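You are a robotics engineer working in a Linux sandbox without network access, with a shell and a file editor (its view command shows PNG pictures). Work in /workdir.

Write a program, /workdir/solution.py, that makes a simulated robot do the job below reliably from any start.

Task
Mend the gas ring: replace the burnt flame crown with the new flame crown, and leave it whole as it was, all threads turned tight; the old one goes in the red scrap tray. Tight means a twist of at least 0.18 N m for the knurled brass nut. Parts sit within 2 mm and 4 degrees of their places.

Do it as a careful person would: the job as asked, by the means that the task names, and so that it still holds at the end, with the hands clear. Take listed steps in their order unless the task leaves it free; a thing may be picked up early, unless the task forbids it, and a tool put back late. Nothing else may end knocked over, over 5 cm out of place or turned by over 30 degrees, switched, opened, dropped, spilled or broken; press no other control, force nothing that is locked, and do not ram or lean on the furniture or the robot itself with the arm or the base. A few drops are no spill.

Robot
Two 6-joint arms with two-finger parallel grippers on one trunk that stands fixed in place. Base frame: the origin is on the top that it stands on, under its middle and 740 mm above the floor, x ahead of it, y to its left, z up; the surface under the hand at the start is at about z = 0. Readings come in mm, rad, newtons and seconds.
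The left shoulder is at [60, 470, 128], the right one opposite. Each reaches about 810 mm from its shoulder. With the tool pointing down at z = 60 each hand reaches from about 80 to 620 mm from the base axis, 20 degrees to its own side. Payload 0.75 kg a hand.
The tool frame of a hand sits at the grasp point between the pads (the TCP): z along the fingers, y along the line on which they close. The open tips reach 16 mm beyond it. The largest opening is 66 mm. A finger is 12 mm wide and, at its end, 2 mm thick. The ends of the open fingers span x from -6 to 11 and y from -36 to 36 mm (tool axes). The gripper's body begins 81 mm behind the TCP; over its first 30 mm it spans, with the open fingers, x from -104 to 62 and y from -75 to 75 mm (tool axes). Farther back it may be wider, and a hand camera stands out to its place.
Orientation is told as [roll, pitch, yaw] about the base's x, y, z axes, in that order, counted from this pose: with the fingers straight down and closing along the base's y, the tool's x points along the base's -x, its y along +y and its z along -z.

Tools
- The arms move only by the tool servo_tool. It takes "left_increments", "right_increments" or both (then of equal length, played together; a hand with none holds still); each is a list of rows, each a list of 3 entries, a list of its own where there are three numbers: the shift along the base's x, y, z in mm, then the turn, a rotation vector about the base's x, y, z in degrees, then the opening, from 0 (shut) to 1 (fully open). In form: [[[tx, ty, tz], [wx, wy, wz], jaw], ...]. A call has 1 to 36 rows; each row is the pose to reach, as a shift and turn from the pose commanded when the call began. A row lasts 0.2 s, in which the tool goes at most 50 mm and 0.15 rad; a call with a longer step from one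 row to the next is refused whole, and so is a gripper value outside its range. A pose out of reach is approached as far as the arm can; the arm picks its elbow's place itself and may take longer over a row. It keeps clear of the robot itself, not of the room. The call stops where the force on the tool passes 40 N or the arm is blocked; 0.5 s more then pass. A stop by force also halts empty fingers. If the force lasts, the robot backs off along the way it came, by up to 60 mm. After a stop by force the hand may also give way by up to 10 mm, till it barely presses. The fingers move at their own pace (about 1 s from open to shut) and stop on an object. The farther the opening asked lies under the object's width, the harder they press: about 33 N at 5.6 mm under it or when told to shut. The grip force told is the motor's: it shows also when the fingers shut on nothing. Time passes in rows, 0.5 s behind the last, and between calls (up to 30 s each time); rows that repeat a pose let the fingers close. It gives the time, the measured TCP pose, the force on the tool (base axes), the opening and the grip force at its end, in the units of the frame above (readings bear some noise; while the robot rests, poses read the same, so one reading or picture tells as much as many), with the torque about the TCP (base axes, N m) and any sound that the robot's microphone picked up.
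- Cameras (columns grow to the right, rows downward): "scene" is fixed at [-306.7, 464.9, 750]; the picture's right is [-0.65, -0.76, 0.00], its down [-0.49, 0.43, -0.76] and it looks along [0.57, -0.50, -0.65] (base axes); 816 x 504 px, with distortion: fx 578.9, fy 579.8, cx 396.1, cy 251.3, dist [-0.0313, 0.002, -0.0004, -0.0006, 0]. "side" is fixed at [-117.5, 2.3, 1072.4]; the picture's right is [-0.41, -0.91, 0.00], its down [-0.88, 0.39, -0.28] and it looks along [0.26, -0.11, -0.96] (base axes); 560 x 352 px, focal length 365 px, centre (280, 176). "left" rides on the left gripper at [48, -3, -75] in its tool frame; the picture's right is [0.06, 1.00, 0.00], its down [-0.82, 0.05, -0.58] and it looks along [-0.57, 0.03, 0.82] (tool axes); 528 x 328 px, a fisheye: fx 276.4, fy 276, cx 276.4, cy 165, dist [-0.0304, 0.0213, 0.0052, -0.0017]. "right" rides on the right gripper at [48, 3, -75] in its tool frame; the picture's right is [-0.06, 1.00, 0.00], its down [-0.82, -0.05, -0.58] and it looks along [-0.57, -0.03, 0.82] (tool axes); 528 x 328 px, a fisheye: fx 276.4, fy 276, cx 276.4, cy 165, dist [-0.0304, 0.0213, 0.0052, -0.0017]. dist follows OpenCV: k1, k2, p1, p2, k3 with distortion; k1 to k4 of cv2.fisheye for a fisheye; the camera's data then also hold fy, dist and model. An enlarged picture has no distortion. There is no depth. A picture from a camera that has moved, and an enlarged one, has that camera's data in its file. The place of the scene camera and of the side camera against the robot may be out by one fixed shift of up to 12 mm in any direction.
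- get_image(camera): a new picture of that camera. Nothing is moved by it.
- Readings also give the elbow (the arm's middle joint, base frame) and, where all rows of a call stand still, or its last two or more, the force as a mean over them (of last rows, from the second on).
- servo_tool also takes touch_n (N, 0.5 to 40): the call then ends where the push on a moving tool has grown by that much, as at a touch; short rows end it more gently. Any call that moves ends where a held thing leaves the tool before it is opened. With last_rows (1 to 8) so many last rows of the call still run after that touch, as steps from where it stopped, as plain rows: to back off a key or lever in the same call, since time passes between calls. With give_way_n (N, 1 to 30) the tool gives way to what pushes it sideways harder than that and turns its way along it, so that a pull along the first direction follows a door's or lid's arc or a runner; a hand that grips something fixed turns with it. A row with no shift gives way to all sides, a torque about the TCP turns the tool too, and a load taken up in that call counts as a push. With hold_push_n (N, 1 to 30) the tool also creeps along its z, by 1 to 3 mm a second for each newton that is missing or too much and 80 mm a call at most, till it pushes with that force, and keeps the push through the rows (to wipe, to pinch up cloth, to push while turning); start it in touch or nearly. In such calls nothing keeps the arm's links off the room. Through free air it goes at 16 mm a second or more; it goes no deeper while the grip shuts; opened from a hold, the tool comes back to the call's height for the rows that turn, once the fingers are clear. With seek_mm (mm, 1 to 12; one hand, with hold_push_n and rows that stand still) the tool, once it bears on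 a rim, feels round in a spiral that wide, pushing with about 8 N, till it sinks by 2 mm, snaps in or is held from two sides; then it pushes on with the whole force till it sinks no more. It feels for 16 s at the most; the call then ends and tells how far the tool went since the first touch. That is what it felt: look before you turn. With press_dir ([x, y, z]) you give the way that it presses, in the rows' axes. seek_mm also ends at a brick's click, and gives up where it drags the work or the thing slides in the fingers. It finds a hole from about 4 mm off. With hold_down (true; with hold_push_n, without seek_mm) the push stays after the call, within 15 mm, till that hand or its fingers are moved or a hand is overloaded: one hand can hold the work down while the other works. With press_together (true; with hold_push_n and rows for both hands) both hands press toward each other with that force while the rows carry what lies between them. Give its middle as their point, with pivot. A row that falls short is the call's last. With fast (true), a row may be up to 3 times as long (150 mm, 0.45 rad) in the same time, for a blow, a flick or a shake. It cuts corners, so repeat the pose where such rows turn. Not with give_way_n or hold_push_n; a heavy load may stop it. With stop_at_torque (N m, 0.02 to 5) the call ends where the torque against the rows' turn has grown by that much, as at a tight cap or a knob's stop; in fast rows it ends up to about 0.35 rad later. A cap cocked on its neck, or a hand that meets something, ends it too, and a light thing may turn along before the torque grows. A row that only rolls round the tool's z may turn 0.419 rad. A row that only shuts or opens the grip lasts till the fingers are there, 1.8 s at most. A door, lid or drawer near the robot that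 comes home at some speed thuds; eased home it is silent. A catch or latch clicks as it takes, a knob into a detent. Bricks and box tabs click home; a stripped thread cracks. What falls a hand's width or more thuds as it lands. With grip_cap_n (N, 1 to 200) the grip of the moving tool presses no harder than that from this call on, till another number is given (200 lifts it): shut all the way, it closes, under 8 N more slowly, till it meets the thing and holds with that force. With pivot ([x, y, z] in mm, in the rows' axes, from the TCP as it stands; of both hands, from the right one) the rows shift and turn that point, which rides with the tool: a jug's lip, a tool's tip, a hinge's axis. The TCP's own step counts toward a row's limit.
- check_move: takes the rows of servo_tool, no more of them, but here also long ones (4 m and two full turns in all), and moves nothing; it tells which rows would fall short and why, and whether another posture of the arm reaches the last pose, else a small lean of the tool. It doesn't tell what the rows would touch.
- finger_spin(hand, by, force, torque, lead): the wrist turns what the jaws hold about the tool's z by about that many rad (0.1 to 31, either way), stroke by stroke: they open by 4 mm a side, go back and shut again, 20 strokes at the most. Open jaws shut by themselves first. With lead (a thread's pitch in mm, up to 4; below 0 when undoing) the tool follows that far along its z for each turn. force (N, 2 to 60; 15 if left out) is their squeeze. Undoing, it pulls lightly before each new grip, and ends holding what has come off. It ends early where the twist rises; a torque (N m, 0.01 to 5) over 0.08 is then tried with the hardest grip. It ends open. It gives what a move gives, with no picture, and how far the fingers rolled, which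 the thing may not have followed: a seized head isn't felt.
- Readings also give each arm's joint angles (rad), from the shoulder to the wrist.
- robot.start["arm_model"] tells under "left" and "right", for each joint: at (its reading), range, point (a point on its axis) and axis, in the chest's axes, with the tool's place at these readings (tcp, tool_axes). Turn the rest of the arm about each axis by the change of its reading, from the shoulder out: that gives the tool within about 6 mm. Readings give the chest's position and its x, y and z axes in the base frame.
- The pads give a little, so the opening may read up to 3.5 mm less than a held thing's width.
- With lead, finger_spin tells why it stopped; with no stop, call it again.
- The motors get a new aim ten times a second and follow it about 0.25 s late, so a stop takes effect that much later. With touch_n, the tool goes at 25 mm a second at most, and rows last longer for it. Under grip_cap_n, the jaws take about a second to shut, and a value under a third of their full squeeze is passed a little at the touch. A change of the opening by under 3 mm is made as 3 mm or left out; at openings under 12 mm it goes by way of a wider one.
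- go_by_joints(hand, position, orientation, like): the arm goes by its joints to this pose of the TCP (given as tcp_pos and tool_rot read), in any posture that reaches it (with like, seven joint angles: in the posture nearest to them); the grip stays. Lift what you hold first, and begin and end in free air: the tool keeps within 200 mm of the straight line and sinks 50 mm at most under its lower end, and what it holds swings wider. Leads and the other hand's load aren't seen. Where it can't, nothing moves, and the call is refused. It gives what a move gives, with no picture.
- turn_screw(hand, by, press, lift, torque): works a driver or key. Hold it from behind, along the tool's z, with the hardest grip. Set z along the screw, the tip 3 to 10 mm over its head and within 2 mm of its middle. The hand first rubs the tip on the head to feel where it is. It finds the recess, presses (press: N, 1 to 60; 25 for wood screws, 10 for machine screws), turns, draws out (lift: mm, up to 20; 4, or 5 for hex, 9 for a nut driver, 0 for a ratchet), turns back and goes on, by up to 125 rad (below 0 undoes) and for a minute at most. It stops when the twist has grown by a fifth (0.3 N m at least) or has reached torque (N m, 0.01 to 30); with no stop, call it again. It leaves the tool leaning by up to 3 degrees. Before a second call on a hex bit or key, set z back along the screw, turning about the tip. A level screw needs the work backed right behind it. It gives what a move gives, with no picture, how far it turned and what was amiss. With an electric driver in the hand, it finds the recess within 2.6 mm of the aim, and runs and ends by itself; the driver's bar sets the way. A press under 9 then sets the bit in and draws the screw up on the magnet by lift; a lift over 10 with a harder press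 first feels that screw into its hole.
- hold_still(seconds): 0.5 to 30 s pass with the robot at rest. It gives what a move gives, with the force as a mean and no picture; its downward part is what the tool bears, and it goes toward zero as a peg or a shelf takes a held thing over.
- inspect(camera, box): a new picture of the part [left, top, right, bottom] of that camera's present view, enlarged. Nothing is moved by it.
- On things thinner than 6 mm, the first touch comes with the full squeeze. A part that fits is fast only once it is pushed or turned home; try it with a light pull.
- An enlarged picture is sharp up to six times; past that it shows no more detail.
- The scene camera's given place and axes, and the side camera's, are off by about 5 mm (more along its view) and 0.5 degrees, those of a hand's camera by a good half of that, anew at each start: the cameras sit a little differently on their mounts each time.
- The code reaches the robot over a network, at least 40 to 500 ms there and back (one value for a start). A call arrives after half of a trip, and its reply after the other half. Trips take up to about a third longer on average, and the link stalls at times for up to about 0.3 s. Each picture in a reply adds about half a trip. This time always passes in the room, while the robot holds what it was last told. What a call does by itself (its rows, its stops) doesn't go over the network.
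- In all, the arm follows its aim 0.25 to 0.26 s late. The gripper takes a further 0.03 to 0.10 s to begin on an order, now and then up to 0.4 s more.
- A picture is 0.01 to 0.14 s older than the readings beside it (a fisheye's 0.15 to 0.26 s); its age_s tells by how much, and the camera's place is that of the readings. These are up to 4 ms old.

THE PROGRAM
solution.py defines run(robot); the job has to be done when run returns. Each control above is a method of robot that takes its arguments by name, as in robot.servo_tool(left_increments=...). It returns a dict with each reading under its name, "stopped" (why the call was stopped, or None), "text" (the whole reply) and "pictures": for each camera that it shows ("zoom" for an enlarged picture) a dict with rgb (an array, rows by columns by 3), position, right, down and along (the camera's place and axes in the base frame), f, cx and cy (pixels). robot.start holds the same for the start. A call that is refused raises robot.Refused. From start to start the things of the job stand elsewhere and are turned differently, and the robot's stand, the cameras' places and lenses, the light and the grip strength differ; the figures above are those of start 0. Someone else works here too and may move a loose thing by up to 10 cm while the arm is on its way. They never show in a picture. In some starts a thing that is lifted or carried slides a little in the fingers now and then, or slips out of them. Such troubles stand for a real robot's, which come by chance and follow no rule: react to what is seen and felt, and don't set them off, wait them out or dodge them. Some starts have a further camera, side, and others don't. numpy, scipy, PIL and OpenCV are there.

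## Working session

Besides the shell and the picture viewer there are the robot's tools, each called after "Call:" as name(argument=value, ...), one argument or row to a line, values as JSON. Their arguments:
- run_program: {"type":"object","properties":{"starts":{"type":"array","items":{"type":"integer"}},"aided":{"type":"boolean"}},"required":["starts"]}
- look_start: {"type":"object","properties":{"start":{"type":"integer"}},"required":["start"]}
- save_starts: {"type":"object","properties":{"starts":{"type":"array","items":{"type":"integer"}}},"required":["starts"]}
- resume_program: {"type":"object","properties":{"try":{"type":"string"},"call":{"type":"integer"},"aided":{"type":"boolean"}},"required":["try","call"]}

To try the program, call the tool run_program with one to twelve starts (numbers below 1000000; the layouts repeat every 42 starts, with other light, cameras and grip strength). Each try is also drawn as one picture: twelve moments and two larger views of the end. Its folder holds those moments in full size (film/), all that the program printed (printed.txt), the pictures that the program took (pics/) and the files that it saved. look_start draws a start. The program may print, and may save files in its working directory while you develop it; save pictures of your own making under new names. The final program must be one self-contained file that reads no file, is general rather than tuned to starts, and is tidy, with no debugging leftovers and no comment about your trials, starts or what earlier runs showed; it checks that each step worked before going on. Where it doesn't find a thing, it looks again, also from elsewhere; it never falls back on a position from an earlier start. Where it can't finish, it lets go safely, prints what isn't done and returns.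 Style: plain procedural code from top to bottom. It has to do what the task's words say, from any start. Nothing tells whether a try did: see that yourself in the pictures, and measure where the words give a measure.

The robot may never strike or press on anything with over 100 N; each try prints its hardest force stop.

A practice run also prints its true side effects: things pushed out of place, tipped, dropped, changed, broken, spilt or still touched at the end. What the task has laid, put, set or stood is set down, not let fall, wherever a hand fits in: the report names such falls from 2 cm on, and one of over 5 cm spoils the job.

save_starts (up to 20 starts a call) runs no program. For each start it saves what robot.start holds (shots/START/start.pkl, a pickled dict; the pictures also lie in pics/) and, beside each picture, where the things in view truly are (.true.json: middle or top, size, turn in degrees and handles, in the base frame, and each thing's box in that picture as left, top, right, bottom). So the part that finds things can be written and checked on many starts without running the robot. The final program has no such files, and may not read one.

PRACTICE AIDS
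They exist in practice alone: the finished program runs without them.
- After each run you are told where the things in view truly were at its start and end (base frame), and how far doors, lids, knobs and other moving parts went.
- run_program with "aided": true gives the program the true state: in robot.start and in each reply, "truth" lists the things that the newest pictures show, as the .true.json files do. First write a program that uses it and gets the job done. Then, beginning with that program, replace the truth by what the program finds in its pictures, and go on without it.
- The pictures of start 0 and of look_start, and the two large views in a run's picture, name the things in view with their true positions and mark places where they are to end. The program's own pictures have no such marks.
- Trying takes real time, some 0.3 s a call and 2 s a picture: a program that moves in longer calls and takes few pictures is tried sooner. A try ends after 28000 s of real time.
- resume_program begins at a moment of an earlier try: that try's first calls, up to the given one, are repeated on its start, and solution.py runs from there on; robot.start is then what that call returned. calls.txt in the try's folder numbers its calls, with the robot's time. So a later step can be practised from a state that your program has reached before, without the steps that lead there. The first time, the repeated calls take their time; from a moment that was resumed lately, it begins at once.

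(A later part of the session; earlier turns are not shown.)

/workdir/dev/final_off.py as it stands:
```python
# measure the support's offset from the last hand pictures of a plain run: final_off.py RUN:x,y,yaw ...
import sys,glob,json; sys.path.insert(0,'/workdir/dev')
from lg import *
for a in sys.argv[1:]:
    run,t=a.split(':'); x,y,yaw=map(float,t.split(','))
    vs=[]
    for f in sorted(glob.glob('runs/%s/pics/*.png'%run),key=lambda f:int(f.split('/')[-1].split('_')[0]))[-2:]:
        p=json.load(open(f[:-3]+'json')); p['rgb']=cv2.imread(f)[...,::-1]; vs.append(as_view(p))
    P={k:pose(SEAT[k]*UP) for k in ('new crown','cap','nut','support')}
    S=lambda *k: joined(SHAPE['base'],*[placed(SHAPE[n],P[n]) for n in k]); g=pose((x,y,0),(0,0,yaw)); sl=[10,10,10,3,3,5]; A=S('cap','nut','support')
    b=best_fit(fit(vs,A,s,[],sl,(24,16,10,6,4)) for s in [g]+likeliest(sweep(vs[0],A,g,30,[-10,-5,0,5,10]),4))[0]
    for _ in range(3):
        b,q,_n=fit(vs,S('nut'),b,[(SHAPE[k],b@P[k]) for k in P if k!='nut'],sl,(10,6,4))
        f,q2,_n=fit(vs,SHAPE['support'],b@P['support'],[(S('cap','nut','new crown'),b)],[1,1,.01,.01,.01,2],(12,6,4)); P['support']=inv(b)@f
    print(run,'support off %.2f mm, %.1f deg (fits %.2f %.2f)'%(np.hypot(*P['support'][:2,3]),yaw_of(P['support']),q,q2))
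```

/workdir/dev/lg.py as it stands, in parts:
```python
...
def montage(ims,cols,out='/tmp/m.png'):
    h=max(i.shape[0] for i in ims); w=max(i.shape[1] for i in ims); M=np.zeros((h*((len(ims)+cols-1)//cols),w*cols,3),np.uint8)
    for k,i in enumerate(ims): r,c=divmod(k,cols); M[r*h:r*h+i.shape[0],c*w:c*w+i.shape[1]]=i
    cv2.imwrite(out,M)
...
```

Call:
run_program(
  starts=[1020,1021,1022,1023,1024,1025,1026,1027,1028,1029,1030,1031],
)

```text
start 1020: the program ran to its end; ended at 1092 s after 831 calls; force stops 0; side effects: none; picture: runs/050_start1020/film.png
truly, at the start (base frame, mm): cast iron gas ring middle [266.0, 20.0, 41.0], turned -64.0 degrees; new flame crown middle [363.0, 305.0, 7.0], turned -120.0 degrees; enamel burner cap middle [248.0, 56.0, 65.0], turned -64.0 degrees; pan support middle [248.0, 56.0, 75.0], turned -64.0 degrees; knurled brass nut middle [248.0, 56.0, 76.0], turned -64.0 degrees; burnt flame crown middle [248.0, 56.0, 53.0], turned -64.0 degrees; scrap top [234.0, -285.0, 4.0], turned -94.0 degrees; leaflet middle [565.0, -135.0, 133.0], turned -88.0 degrees; red scrap tray middle [234.0, -285.0, 13.0], turned -94.0 degrees
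truly, at the end (base frame, mm): cast iron gas ring middle [265.0, 21.0, 41.0], turned -64.0 degrees; new flame crown middle [248.0, 57.0, 53.0], turned -154.0 degrees; enamel burner cap middle [248.0, 57.0, 64.0], turned -63.0 degrees; pan support middle [248.0, 56.0, 75.0], turned -65.0 degrees; knurled brass nut middle [248.0, 57.0, 75.0], turned -156.0 degrees; burnt flame crown middle [235.0, -284.0, 11.0], turned -79.0 degrees; scrap top [234.0, -285.0, 4.0], turned -94.0 degrees; red scrap tray middle [234.0, -285.0, 13.0], turned -94.0 degrees; short mould end middle [360.0, 582.0, 35.0], turned 0.0 degrees; draining block middle [360.0, 610.0, 10.0], turned -90.0 degrees; short mould end middle [360.0, 638.0, 35.0], turned 0.0 degrees; leaflet middle [565.0, -135.0, 133.0], turned -88.0 degrees
The gas ring is mended.

start 1021: the program ran to its end; ended at 1167 s after 757 calls; force stops 0; side effects: none; picture: runs/050_start1021/film.png
truly, at the start (base frame, mm): cast iron gas ring middle [268.0, -120.0, 41.0], turned -52.0 degrees; new flame crown middle [359.0, 280.0, 7.0], turned 157.0 degrees; enamel burner cap middle [243.0, -89.0, 65.0], turned -52.0 degrees; pan support middle [243.0, -89.0, 75.0], turned -52.0 degrees; knurled brass nut middle [243.0, -89.0, 76.0], turned -52.0 degrees; burnt flame crown middle [243.0, -89.0, 53.0], turned -52.0 degrees; scrap top [250.0, -422.0, 4.0], turned -108.0 degrees; short mould end middle [360.0, 582.0, 35.0], turned 0.0 degrees; short mould end middle [360.0, 638.0, 35.0], turned 0.0 degrees; draining block middle [360.0, 610.0, 10.0], turned -90.0 degrees; red scrap tray middle [250.0, -422.0, 13.0], turned -108.0 degrees
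truly, at the end (base frame, mm): cast iron gas ring middle [267.0, -121.0, 41.0], turned -52.0 degrees; new flame crown middle [243.0, -90.0, 53.0], turned 113.0 degrees; enamel burner cap middle [243.0, -89.0, 64.0], turned -46.0 degrees; pan support middle [242.0, -90.0, 75.0], turned -52.0 degrees; knurled brass nut middle [242.0, -90.0, 75.0], turned -65.0 degrees; burnt flame crown middle [249.0, -424.0, 11.0], turned -92.0 degrees; scrap top [250.0, -422.0, 4.0], turned -108.0 degrees; red scrap tray middle [250.0, -422.0, 13.0], turned -108.0 degrees
The gas ring is mended.

start 1022: the program ran to its end; ended at 983 s after 802 calls; force stops 0; side effects: none; picture: runs/050_start1022/film.png
truly, at the start (base frame, mm): cast iron gas ring middle [277.0, -18.0, 41.0], turned -68.0 degrees; new flame crown middle [196.0, 410.0, 7.0], turned 12.0 degrees; enamel burner cap middle [262.0, 19.0, 65.0], turned -68.0 degrees; pan support middle [262.0, 19.0, 75.0], turned -68.0 degrees; knurled brass nut middle [262.0, 19.0, 76.0], turned -68.0 degrees; burnt flame crown middle [262.0, 19.0, 53.0], turned -68.0 degrees; scrap top [241.0, -357.0, 4.0], turned -107.0 degrees; leaflet middle [561.0, -92.0, 133.0], turned -79.0 degrees; red scrap tray middle [241.0, -357.0, 13.0], turned -107.0 degrees
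truly, at the end (base frame, mm): cast iron gas ring middle [277.0, -17.0, 41.0], turned -69.0 degrees; new flame crown middle [262.0, 20.0, 53.0], turned -9.0 degrees; enamel burner cap middle [262.0, 20.0, 64.0], turned -114.0 degrees; pan support middle [261.0, 21.0, 75.0], turned -68.0 degrees; knurled brass nut middle [262.0, 20.0, 75.0], turned 94.0 degrees; burnt flame crown middle [240.0, -357.0, 11.0], turned -107.0 degrees; scrap top [241.0, -357.0, 4.0], turned -107.0 degrees; red scrap tray middle [241.0, -357.0, 13.0], turned -107.0 degrees; short mould end middle [360.0, 532.0, 35.0], turned 0.0 degrees; draining block middle [360.0, 560.0, 10.0], turned -90.0 degrees; leaflet middle [561.0, -92.0, 133.0], turned -79.0 degrees
The gas ring is mended.

start 1023: the program ran to its end; ended at 969 s after 808 calls; force stops 0; side effects: none; picture: runs/050_start1023/film.png
truly, at the start (base frame, mm): cast iron gas ring middle [258.0, -57.0, 41.0], turned -77.0 degrees; new flame crown middle [512.0, 239.0, 7.0], turned -96.0 degrees; enamel burner cap middle [249.0, -17.0, 65.0], turned -77.0 degrees; pan support middle [249.0, -17.0, 75.0], turned -77.0 degrees; knurled brass nut middle [249.0, -17.0, 76.0], turned -77.0 degrees; burnt flame crown middle [249.0, -17.0, 53.0], turned -77.0 degrees; scrap top [388.0, -354.0, 4.0], turned -93.0 degrees; red scrap tray middle [388.0, -354.0, 13.0], turned -93.0 degrees; leaflet middle [609.0, -62.0, 133.0], turned -88.0 degrees
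truly, at the end (base frame, mm): cast iron gas ring middle [255.0, -58.0, 41.0], turned -77.0 degrees; new flame crown middle [246.0, -19.0, 53.0], turned -138.0 degrees; enamel burner cap middle [246.0, -18.0, 64.0], turned -78.0 degrees; pan support middle [245.0, -19.0, 75.0], turned -77.0 degrees; knurled brass nut middle [246.0, -19.0, 75.0], turned -176.0 degrees; burnt flame crown middle [387.0, -353.0, 11.0], turned -123.0 degrees; scrap top [388.0, -354.0, 4.0], turned -93.0 degrees; red scrap tray middle [388.0, -354.0, 13.0], turned -93.0 degrees; short mould end middle [360.0, 582.0, 35.0], turned 0.0 degrees; draining block middle [360.0, 610.0, 10.0], turned -90.0 degrees; short mould end middle [360.0, 638.0, 35.0], turned 0.0 degrees
The gas ring is mended.

start 1024: the program ran to its end; ended at 1006 s after 837 calls; force stops 0; side effects: none; picture: runs/050_start1024/film.png
truly, at the start (base frame, mm): cast iron gas ring middle [282.0, -27.0, 41.0], turned -135.0 degrees; new flame crown middle [491.0, 395.0, 7.0], turned -104.0 degrees; enamel burner cap middle [310.0, 2.0, 65.0], turned -135.0 degrees; pan support middle [310.0, 2.0, 75.0], turned -135.0 degrees; knurled brass nut middle [310.0, 2.0, 76.0], turned -135.0 degrees; burnt flame crown middle [310.0, 2.0, 53.0], turned -135.0 degrees; scrap top [226.0, -339.0, 4.0], turned -59.0 degrees; red scrap tray middle [226.0, -339.0, 13.0], turned -59.0 degrees; leaflet middle [603.0, -74.0, 133.0], turned -91.0 degrees
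truly, at the end (base frame, mm): cast iron gas ring middle [281.0, -26.0, 41.0], turned -136.0 degrees; new flame crown middle [310.0, 2.0, 53.0], turned -151.0 degrees; enamel burner cap middle [310.0, 2.0, 64.0], turned -120.0 degrees; pan support middle [310.0, 3.0, 75.0], turned -135.0 degrees; knurled brass nut middle [310.0, 2.0, 75.0], turned -158.0 degrees; burnt flame crown middle [226.0, -338.0, 11.0], turned -163.0 degrees; scrap top [226.0, -339.0, 4.0], turned -59.0 degrees; red scrap tray middle [226.0, -339.0, 13.0], turned -59.0 degrees; short mould end middle [360.0, 582.0, 35.0], turned 0.0 degrees; draining block middle [360.0, 610.0, 10.0], turned -90.0 degrees; short mould end middle [360.0, 638.0, 35.0], turned 0.0 degrees
The gas ring is mended.

start 1025: the program ran to its end; ended at 1044 s after 815 calls; force stops 0; side effects: none; picture: runs/050_start1025/film.png
truly, at the start (base frame, mm): cast iron gas ring middle [244.0, -61.0, 41.0], turned -50.0 degrees; new flame crown middle [297.0, 404.0, 7.0], turned 39.0 degrees; enamel burner cap middle [218.0, -30.0, 65.0], turned -50.0 degrees; pan support middle [218.0, -30.0, 75.0], turned -50.0 degrees; knurled brass nut middle [218.0, -30.0, 76.0], turned -50.0 degrees; burnt flame crown middle [218.0, -30.0, 53.0], turned -50.0 degrees; scrap top [229.0, -427.0, 4.0], turned -85.0 degrees; leaflet middle [608.0, -48.0, 133.0], turned -85.0 degrees; red scrap tray middle [229.0, -427.0, 13.0], turned -85.0 degrees
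truly, at the end (base frame, mm): cast iron gas ring middle [243.0, -65.0, 41.0], turned -50.0 degrees; new flame crown middle [217.0, -34.0, 53.0], turned -20.0 degrees; enamel burner cap middle [217.0, -33.0, 64.0], turned -35.0 degrees; pan support middle [217.0, -35.0, 75.0], turned -50.0 degrees; knurled brass nut middle [217.0, -34.0, 75.0], turned 99.0 degrees; burnt flame crown middle [227.0, -425.0, 11.0], turned -99.0 degrees; scrap top [229.0, -427.0, 4.0], turned -85.0 degrees; red scrap tray middle [229.0, -427.0, 13.0], turned -85.0 degrees; short mould end middle [360.0, 582.0, 35.0], turned 0.0 degrees; draining block middle [360.0, 610.0, 10.0], turned -90.0 degrees; short mould end middle [360.0, 638.0, 35.0], turned 0.0 degrees
The gas ring is mended.

start 1026: the program ran to its end; ended at 1109 s after 827 calls; force stops 0; side effects: none; picture: runs/050_start1026/film.png
truly, at the start (base frame, mm): cast iron gas ring middle [240.0, -24.0, 41.0], turned -99.0 degrees; new flame crown middle [419.0, 312.0, 7.0], turned -106.0 degrees; enamel burner cap middle [247.0, 15.0, 65.0], turned -99.0 degrees; pan support middle [247.0, 15.0, 75.0], turned -99.0 degrees; knurled brass nut middle [247.0, 15.0, 76.0], turned -99.0 degrees; burnt flame crown middle [247.0, 15.0, 53.0], turned -99.0 degrees; scrap top [309.0, -373.0, 4.0], turned -113.0 degrees; leaflet middle [594.0, -117.0, 133.0], turned -84.0 degrees; red scrap tray middle [309.0, -373.0, 13.0], turned -113.0 degrees
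truly, at the end (base frame, mm): cast iron gas ring middle [240.0, -22.0, 41.0], turned -99.0 degrees; new flame crown middle [246.0, 18.0, 53.0], turned -144.0 degrees; enamel burner cap middle [246.0, 18.0, 64.0], turned -147.0 degrees; pan support middle [247.0, 17.0, 75.0], turned -99.0 degrees; knurled brass nut middle [246.0, 18.0, 75.0], turned 156.0 degrees; burnt flame crown middle [310.0, -372.0, 11.0], turned -143.0 degrees; scrap top [309.0, -373.0, 4.0], turned -113.0 degrees; red scrap tray middle [309.0, -373.0, 13.0], turned -113.0 degrees; short mould end middle [360.0, 582.0, 35.0], turned 0.0 degrees; draining block middle [360.0, 610.0, 10.0], turned -90.0 degrees; leaflet middle [594.0, -117.0, 133.0], turned -84.0 degrees
The gas ring is mended.

start 1027: the program ran to its end; ended at 937 s after 789 calls; force stops 0; side effects: none; picture: runs/050_start1027/film.png
truly, at the start (base frame, mm): cast iron gas ring middle [313.0, -99.0, 41.0], turned -119.0 degrees; new flame crown middle [275.0, 178.0, 7.0], turned 151.0 degrees; enamel burner cap middle [333.0, -64.0, 65.0], turned -119.0 degrees; pan support middle [333.0, -64.0, 75.0], turned -119.0 degrees; knurled brass nut middle [333.0, -64.0, 76.0], turned -119.0 degrees; burnt flame crown middle [333.0, -64.0, 53.0], turned -119.0 degrees; scrap top [295.0, -396.0, 4.0], turned -60.0 degrees; red scrap tray middle [295.0, -396.0, 13.0], turned -60.0 degrees; leaflet middle [586.0, -155.0, 133.0], turned -88.0 degrees
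truly, at the end (base frame, mm): cast iron gas ring middle [310.0, -105.0, 41.0], turned -119.0 degrees; new flame crown middle [330.0, -70.0, 53.0], turned 135.0 degrees; enamel burner cap middle [330.0, -69.0, 64.0], turned -74.0 degrees; pan support middle [330.0, -69.0, 75.0], turned -119.0 degrees; knurled brass nut middle [330.0, -70.0, 75.0], turned 122.0 degrees; burnt flame crown middle [295.0, -395.0, 11.0], turned -164.0 degrees; scrap top [295.0, -396.0, 4.0], turned -60.0 degrees; red scrap tray middle [295.0, -396.0, 13.0], turned -60.0 degrees; short mould end middle [360.0, 532.0, 35.0], turned 0.0 degrees; short mould end middle [360.0, 588.0, 35.0], turned 0.0 degrees; draining block middle [360.0, 560.0, 10.0], turned -90.0 degrees; leaflet middle [586.0, -155.0, 133.0], turned -88.0 degrees
The gas ring is mended.

start 1028: the program ran to its end; ended at 1022 s after 779 calls; force stops 0; side effects: none; picture: runs/050_start1028/film.png
truly, at the start (base frame, mm): cast iron gas ring middle [245.0, 15.0, 41.0], turned -70.0 degrees; new flame crown middle [212.0, 215.0, 7.0], turned 171.0 degrees; enamel burner cap middle [231.0, 53.0, 65.0], turned -70.0 degrees; pan support middle [231.0, 53.0, 75.0], turned -70.0 degrees; knurled brass nut middle [231.0, 53.0, 76.0], turned -70.0 degrees; burnt flame crown middle [231.0, 53.0, 53.0], turned -70.0 degrees; scrap top [323.0, -348.0, 4.0], turned -107.0 degrees; leaflet middle [575.0, -7.0, 133.0], turned -91.0 degrees; red scrap tray middle [323.0, -348.0, 13.0], turned -107.0 degrees
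truly, at the end (base frame, mm): cast iron gas ring middle [244.0, 17.0, 41.0], turned -70.0 degrees; new flame crown middle [230.0, 54.0, 53.0], turned 156.0 degrees; enamel burner cap middle [231.0, 54.0, 64.0], turned -37.0 degrees; pan support middle [231.0, 53.0, 75.0], turned -70.0 degrees; knurled brass nut middle [230.0, 54.0, 75.0], turned -156.0 degrees; burnt flame crown middle [324.0, -346.0, 11.0], turned -106.0 degrees; scrap top [323.0, -348.0, 4.0], turned -107.0 degrees; red scrap tray middle [323.0, -348.0, 13.0], turned -107.0 degrees; short mould end middle [360.0, 582.0, 35.0], turned 0.0 degrees; draining block middle [360.0, 610.0, 10.0], turned -90.0 degrees
The gas ring is mended.

start 1029: the program ran to its end; ended at 1273 s after 812 calls; force stops 0; side effects: none; picture: runs/050_start1029/film.png
truly, at the start (base frame, mm): cast iron gas ring middle [242.0, 49.0, 41.0], turned -137.0 degrees; new flame crown middle [329.0, 287.0, 7.0], turned 32.0 degrees; enamel burner cap middle [272.0, 77.0, 65.0], turned -137.0 degrees; pan support middle [272.0, 77.0, 75.0], turned -137.0 degrees; knurled brass nut middle [272.0, 77.0, 76.0], turned -137.0 degrees; burnt flame crown middle [272.0, 77.0, 53.0], turned -137.0 degrees; scrap top [338.0, -421.0, 4.0], turned -67.0 degrees; leaflet middle [529.0, -63.0, 133.0], turned -88.0 degrees; red scrap tray middle [338.0, -421.0, 13.0], turned -67.0 degrees
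truly, at the end (base frame, mm): cast iron gas ring middle [242.0, 51.0, 41.0], turned -137.0 degrees; new flame crown middle [271.0, 78.0, 53.0], turned -1.0 degrees; enamel burner cap middle [271.0, 79.0, 64.0], turned -130.0 degrees; pan support middle [272.0, 79.0, 75.0], turned -137.0 degrees; knurled brass nut middle [271.0, 78.0, 75.0], turned 66.0 degrees; burnt flame crown middle [339.0, -421.0, 11.0], turned 173.0 degrees; scrap top [338.0, -421.0, 4.0], turned -67.0 degrees; red scrap tray middle [338.0, -421.0, 13.0], turned -67.0 degrees; short mould end middle [360.0, 582.0, 35.0], turned 0.0 degrees; draining block middle [360.0, 610.0, 10.0], turned -90.0 degrees; short mould end middle [360.0, 638.0, 35.0], turned 0.0 degrees; leaflet middle [529.0, -63.0, 133.0], turned -88.0 degrees
The gas ring is mended.

start 1030: the program ran to its end; ended at 968 s after 802 calls; force stops 0; side effects: none; picture: runs/050_start1030/film.png
truly, at the start (base frame, mm): cast iron gas ring middle [238.0, -15.0, 41.0], turned -61.0 degrees; new flame crown middle [309.0, 202.0, 7.0], turned 67.0 degrees; enamel burner cap middle [219.0, 20.0, 65.0], turned -61.0 degrees; pan support middle [219.0, 20.0, 75.0], turned -61.0 degrees; knurled brass nut middle [219.0, 20.0, 76.0], turned -61.0 degrees; burnt flame crown middle [219.0, 20.0, 53.0], turned -61.0 degrees; scrap top [298.0, -266.0, 4.0], turned -85.0 degrees; leaflet middle [527.0, -40.0, 133.0], turned -83.0 degrees; red scrap tray middle [298.0, -266.0, 13.0], turned -85.0 degrees
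truly, at the end (base frame, mm): cast iron gas ring middle [238.0, -14.0, 41.0], turned -61.0 degrees; new flame crown middle [218.0, 21.0, 53.0], turned 44.0 degrees; enamel burner cap middle [218.0, 21.0, 64.0], turned -15.0 degrees; pan support middle [218.0, 22.0, 75.0], turned -61.0 degrees; knurled brass nut middle [218.0, 21.0, 75.0], turned 143.0 degrees; burnt flame crown middle [298.0, -265.0, 11.0], turned -100.0 degrees; scrap top [298.0, -266.0, 4.0], turned -85.0 degrees; red scrap tray middle [298.0, -266.0, 13.0], turned -85.0 degrees; short mould end middle [360.0, 582.0, 35.0], turned 0.0 degrees; draining block middle [360.0, 610.0, 10.0], turned -90.0 degrees; short mould end middle [360.0, 638.0, 35.0], turned 0.0 degrees
Bringing the nut to the base: the nut is not where it was.
Bringing the nut to the base: the nut is not where it was.
The gas ring is mended.

start 1031: the program ran to its end; ended at 1010 s after 798 calls; force stops 0; side effects: none; picture: runs/050_start1031/film.png
truly, at the start (base frame, mm): cast iron gas ring middle [229.0, 41.0, 41.0], turned -128.0 degrees; new flame crown middle [264.0, 316.0, 7.0], turned 33.0 degrees; enamel burner cap middle [254.0, 73.0, 65.0], turned -128.0 degrees; pan support middle [254.0, 73.0, 75.0], turned -128.0 degrees; knurled brass nut middle [254.0, 73.0, 76.0], turned -128.0 degrees; burnt flame crown middle [254.0, 73.0, 53.0], turned -128.0 degrees; scrap top [243.0, -349.0, 4.0], turned -70.0 degrees; leaflet middle [512.0, -127.0, 133.0], turned -84.0 degrees; red scrap tray middle [243.0, -349.0, 13.0], turned -70.0 degrees
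truly, at the end (base frame, mm): cast iron gas ring middle [229.0, 43.0, 41.0], turned -128.0 degrees; new flame crown middle [254.0, 75.0, 53.0], turned -9.0 degrees; enamel burner cap middle [253.0, 75.0, 64.0], turned -127.0 degrees; pan support middle [253.0, 75.0, 75.0], turned -128.0 degrees; knurled brass nut middle [253.0, 75.0, 75.0], turned 132.0 degrees; burnt flame crown middle [240.0, -348.0, 11.0], turned -144.0 degrees; scrap top [244.0, -349.0, 4.0], turned -70.0 degrees; red scrap tray middle [244.0, -349.0, 13.0], turned -70.0 degrees; short mould end middle [310.0, 582.0, 35.0], turned 0.0 degrees; draining block middle [310.0, 610.0, 10.0], turned -90.0 degrees; short mould end middle [310.0, 638.0, 35.0], turned 0.0 degrees; leaflet middle [512.0, -127.0, 133.0], turned -84.0 degrees
The gas ring is mended.
```

```bash
cd /workdir; export OPENBLAS_NUM_THREADS=1; cmp solution.py runs/050_start1030/solution.py && echo "same file"; python3 dev/final_off.py 050_start1020:248,57,-64 050_start1021:242,-90,-52 050_start1022:262,20,-69 050_start1023:246,-19,-77 050_start1024:310,2,-136 050_start1025:217,-34,-50 > /tmp/a.txt & python3 dev/final_off.py 050_start1026:246,18,-99 050_start1027:330,-70,-119 050_start1028:230,54,-70 050_start1029:271,78,-137 050_start1030:218,21,-61 050_start1031:253,75,-128 > /tmp/b.txt; wait; cat /tmp/a.txt /tmp/b.txt; sed -n 1,3p runs/050_start1030/calls.txt | cut -c1-250; ls runs/050_start1030/pics/*.png | sed 's/.*\///; s/.png//' | tr '\n' ' ' | cut -c1-2500
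```

```text
same file
050_start1020 support off 1.02 mm, -0.3 deg (fits 0.76 0.78)
050_start1021 support off 0.04 mm, -0.1 deg (fits 0.83 0.89)
050_start1022 support off 0.73 mm, 0.4 deg (fits 0.80 0.83)
050_start1023 support off 1.02 mm, 0.0 deg (fits 0.79 0.82)
050_start1024 support off 0.49 mm, -0.0 deg (fits 0.82 0.83)
050_start1025 support off 0.93 mm, 0.1 deg (fits 0.85 0.82)
050_start1026 support off 1.22 mm, 0.4 deg (fits 0.81 0.84)
050_start1027 support off 0.03 mm, 0.2 deg (fits 0.87 0.89)
050_start1028 support off 1.56 mm, -0.5 deg (fits 0.84 0.79)
050_start1029 support off 1.00 mm, -0.5 deg (fits 0.86 0.86)
050_start1030 support off 0.89 mm, 0.3 deg (fits 0.82 0.86)
050_start1031 support off 0.67 mm, -0.1 deg (fits 0.82 0.79)
1 3.6 s servo_tool
2 3.7 s inspect
3 7.8 s servo_tool
000_left 000_right 000_scene 000_side 002_zoom 005_zoom 006_side 007_zoom 008_side 009_zoom 010_side 011_zoom 012_side 014_scene 018_left 019_zoom 021_left 022_zoom 026_left 027_zoom 034_left 035_zoom 054_left 055_zoom 073_left 074_zoom 078_left 079_zoom 081_left 082_zoom 099_left 100_zoom 128_left 129_zoom 137_left 138_zoom 144_left 145_zoom 151_left 152_zoom 160_left 161_zoom 167_left 168_zoom 177_left 178_zoom 186_left 187_zoom 193_left 194_zoom 208_left 209_zoom 225_left 226_zoom 227_side 228_scene 231_left 232_zoom 234_left 235_zoom 238_left 239_zoom 244_left 245_zoom 259_left 260_zoom 276_left 277_zoom 280_side 281_scene 284_right 285_zoom 288_right 289_zoom 297_right 298_zoom 304_right 305_zoom 320_right 321_zoom 324_right 325_zoom 340_right 341_zoom 345_side 346_scene 349_left 350_zoom 352_left 353_zoom 357_left 358_zoom 366_left 367_zoom 380_left 381_zoom 383_left 384_zoom 386_left 387_zoom 391_left 392_zoom 402_left 403_zoom 409_left 410_zoom 411_side 412_scene 416_left 417_zoom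 419_left 420_zoom 422_left 423_zoom 430_left 431_zoom 443_left 444_zoom 446_left 447_zoom 450_left 451_zoom 463_left 464_zoom 483_left 484_zoom 491_left 492_zoom 493_side 494_scene 498_left 499_zoom 501_left 502_zoom 505_left 506_zoom 515_left 516_zoom 517_left 518_zoom 528_left 529_zoom 530_left 531_zoom 532_side 533_scene 535_left 536_zoom 538_left 539_zoom 543_left 544_zoom 550_left 551_zoom 562_left 563_zoom 566_left 567_zoom 570_left 571_zoom 573_left 574_zoom 580_left 581_zoom 587_left 588_zoom 590_left 591_zoom 593_left 594_zoom 604_left 605_zoom 613_left 614_zoom 621_left 622_zoom 627_left 628_zoom 634_left 635_zoom 641_left 642_zoom 647_left 648_zoom 654_left 655_zoom 664_left 665_zoom 667_left 668_zoom 677_left 678_zoom 683_left 684_zoom 711_left 712_zoom 737_left 738_zoom 761_side 762_scene 766_left 767_zoom 769_left 770_zoom 773_left 774_zoom 779_left 780_zoom 796_left 797_zoom 799_left 800_zoom 803_left 804_zoom 817_left 818_zoom 839_left 840_zoom 846_left 847_zoom 
```

View /workdir/runs/050_start1030/film.png

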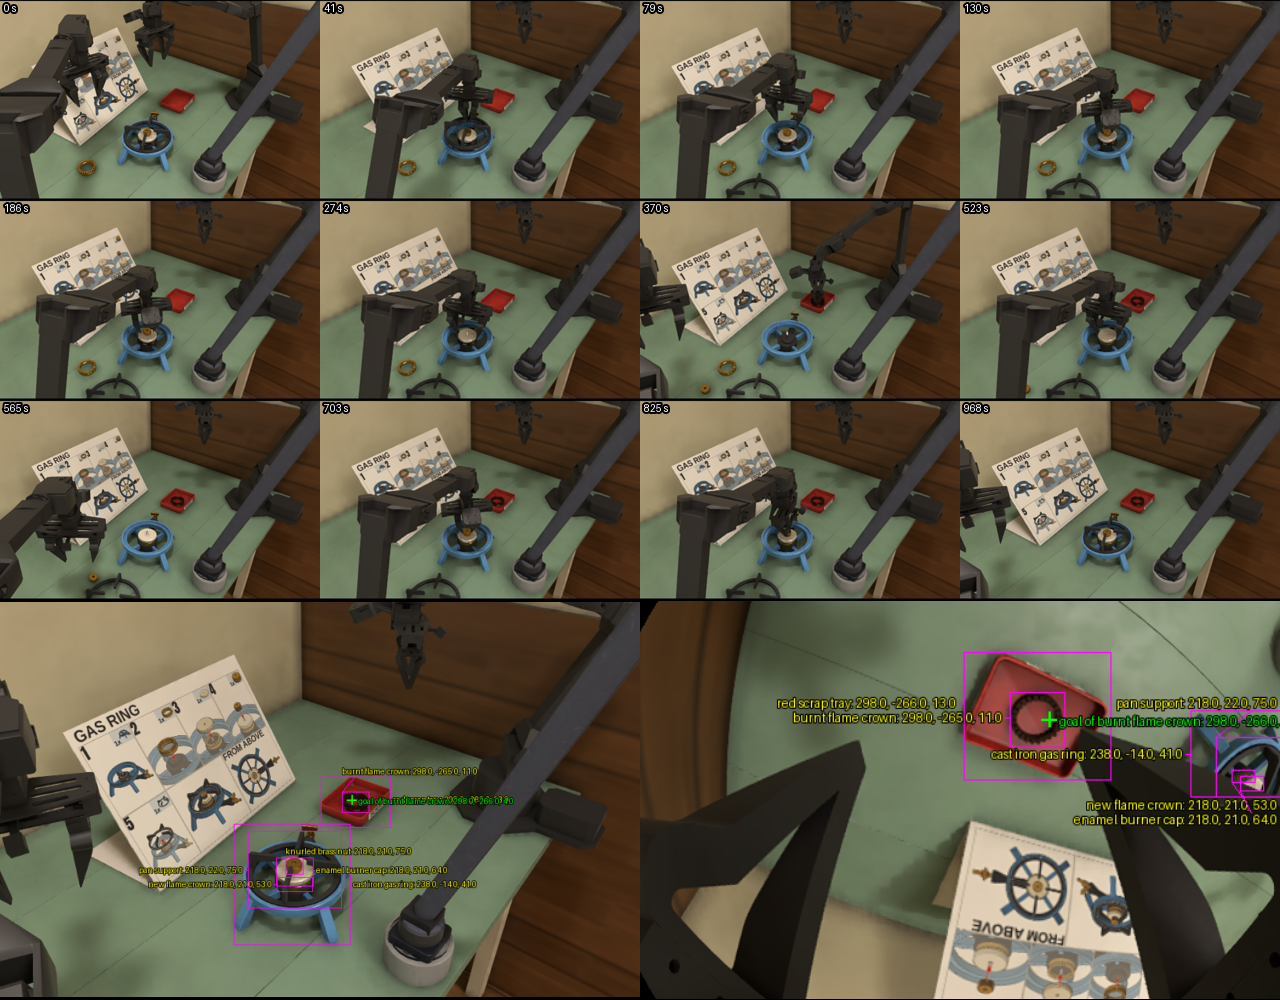

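```bash
cd /workdir; python3 - <<'E'
import sys; sys.path.insert(0,'dev')
from lg import *
ims=[]
for n in (501,505,515,517,528,530):
    a=cv2.imread(f'runs/050_start1030/pics/{n}_left.png'); b=cv2.imread(f'runs/050_start1030/pics/{n+1}_zoom.png')
    im=np.hstack([cv2.resize(a,(396,246)),cv2.resize(b,(246,246))]); cv2.putText(im,str(n),(4,16),0,0.5,(255,255,255),1); ims.append(im)
montage(ims,2)
E
```

```text
(no output)
```

View /tmp/m.png

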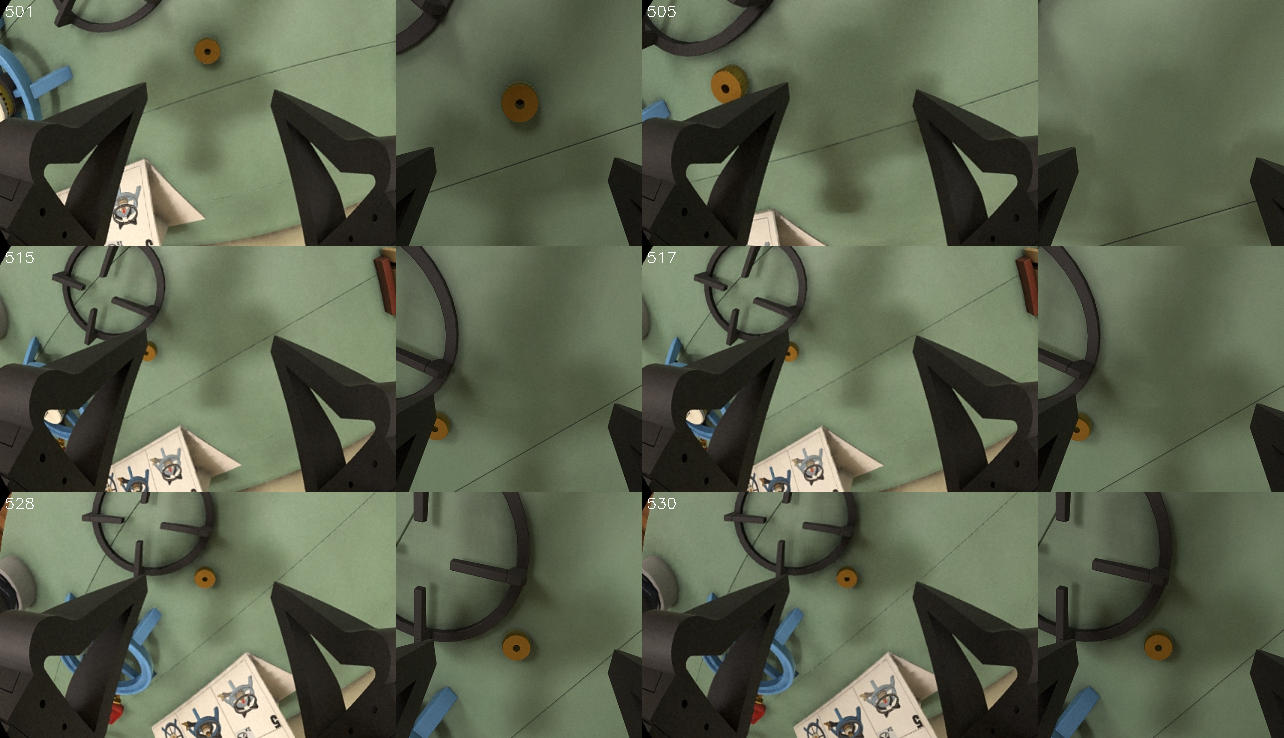

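```bash
cd /workdir; cmp solution.py runs/050_start1030/solution.py && echo "unchanged"; ls runs | tail -2
```

```text
unchanged
050_start1030
050_start1031
```

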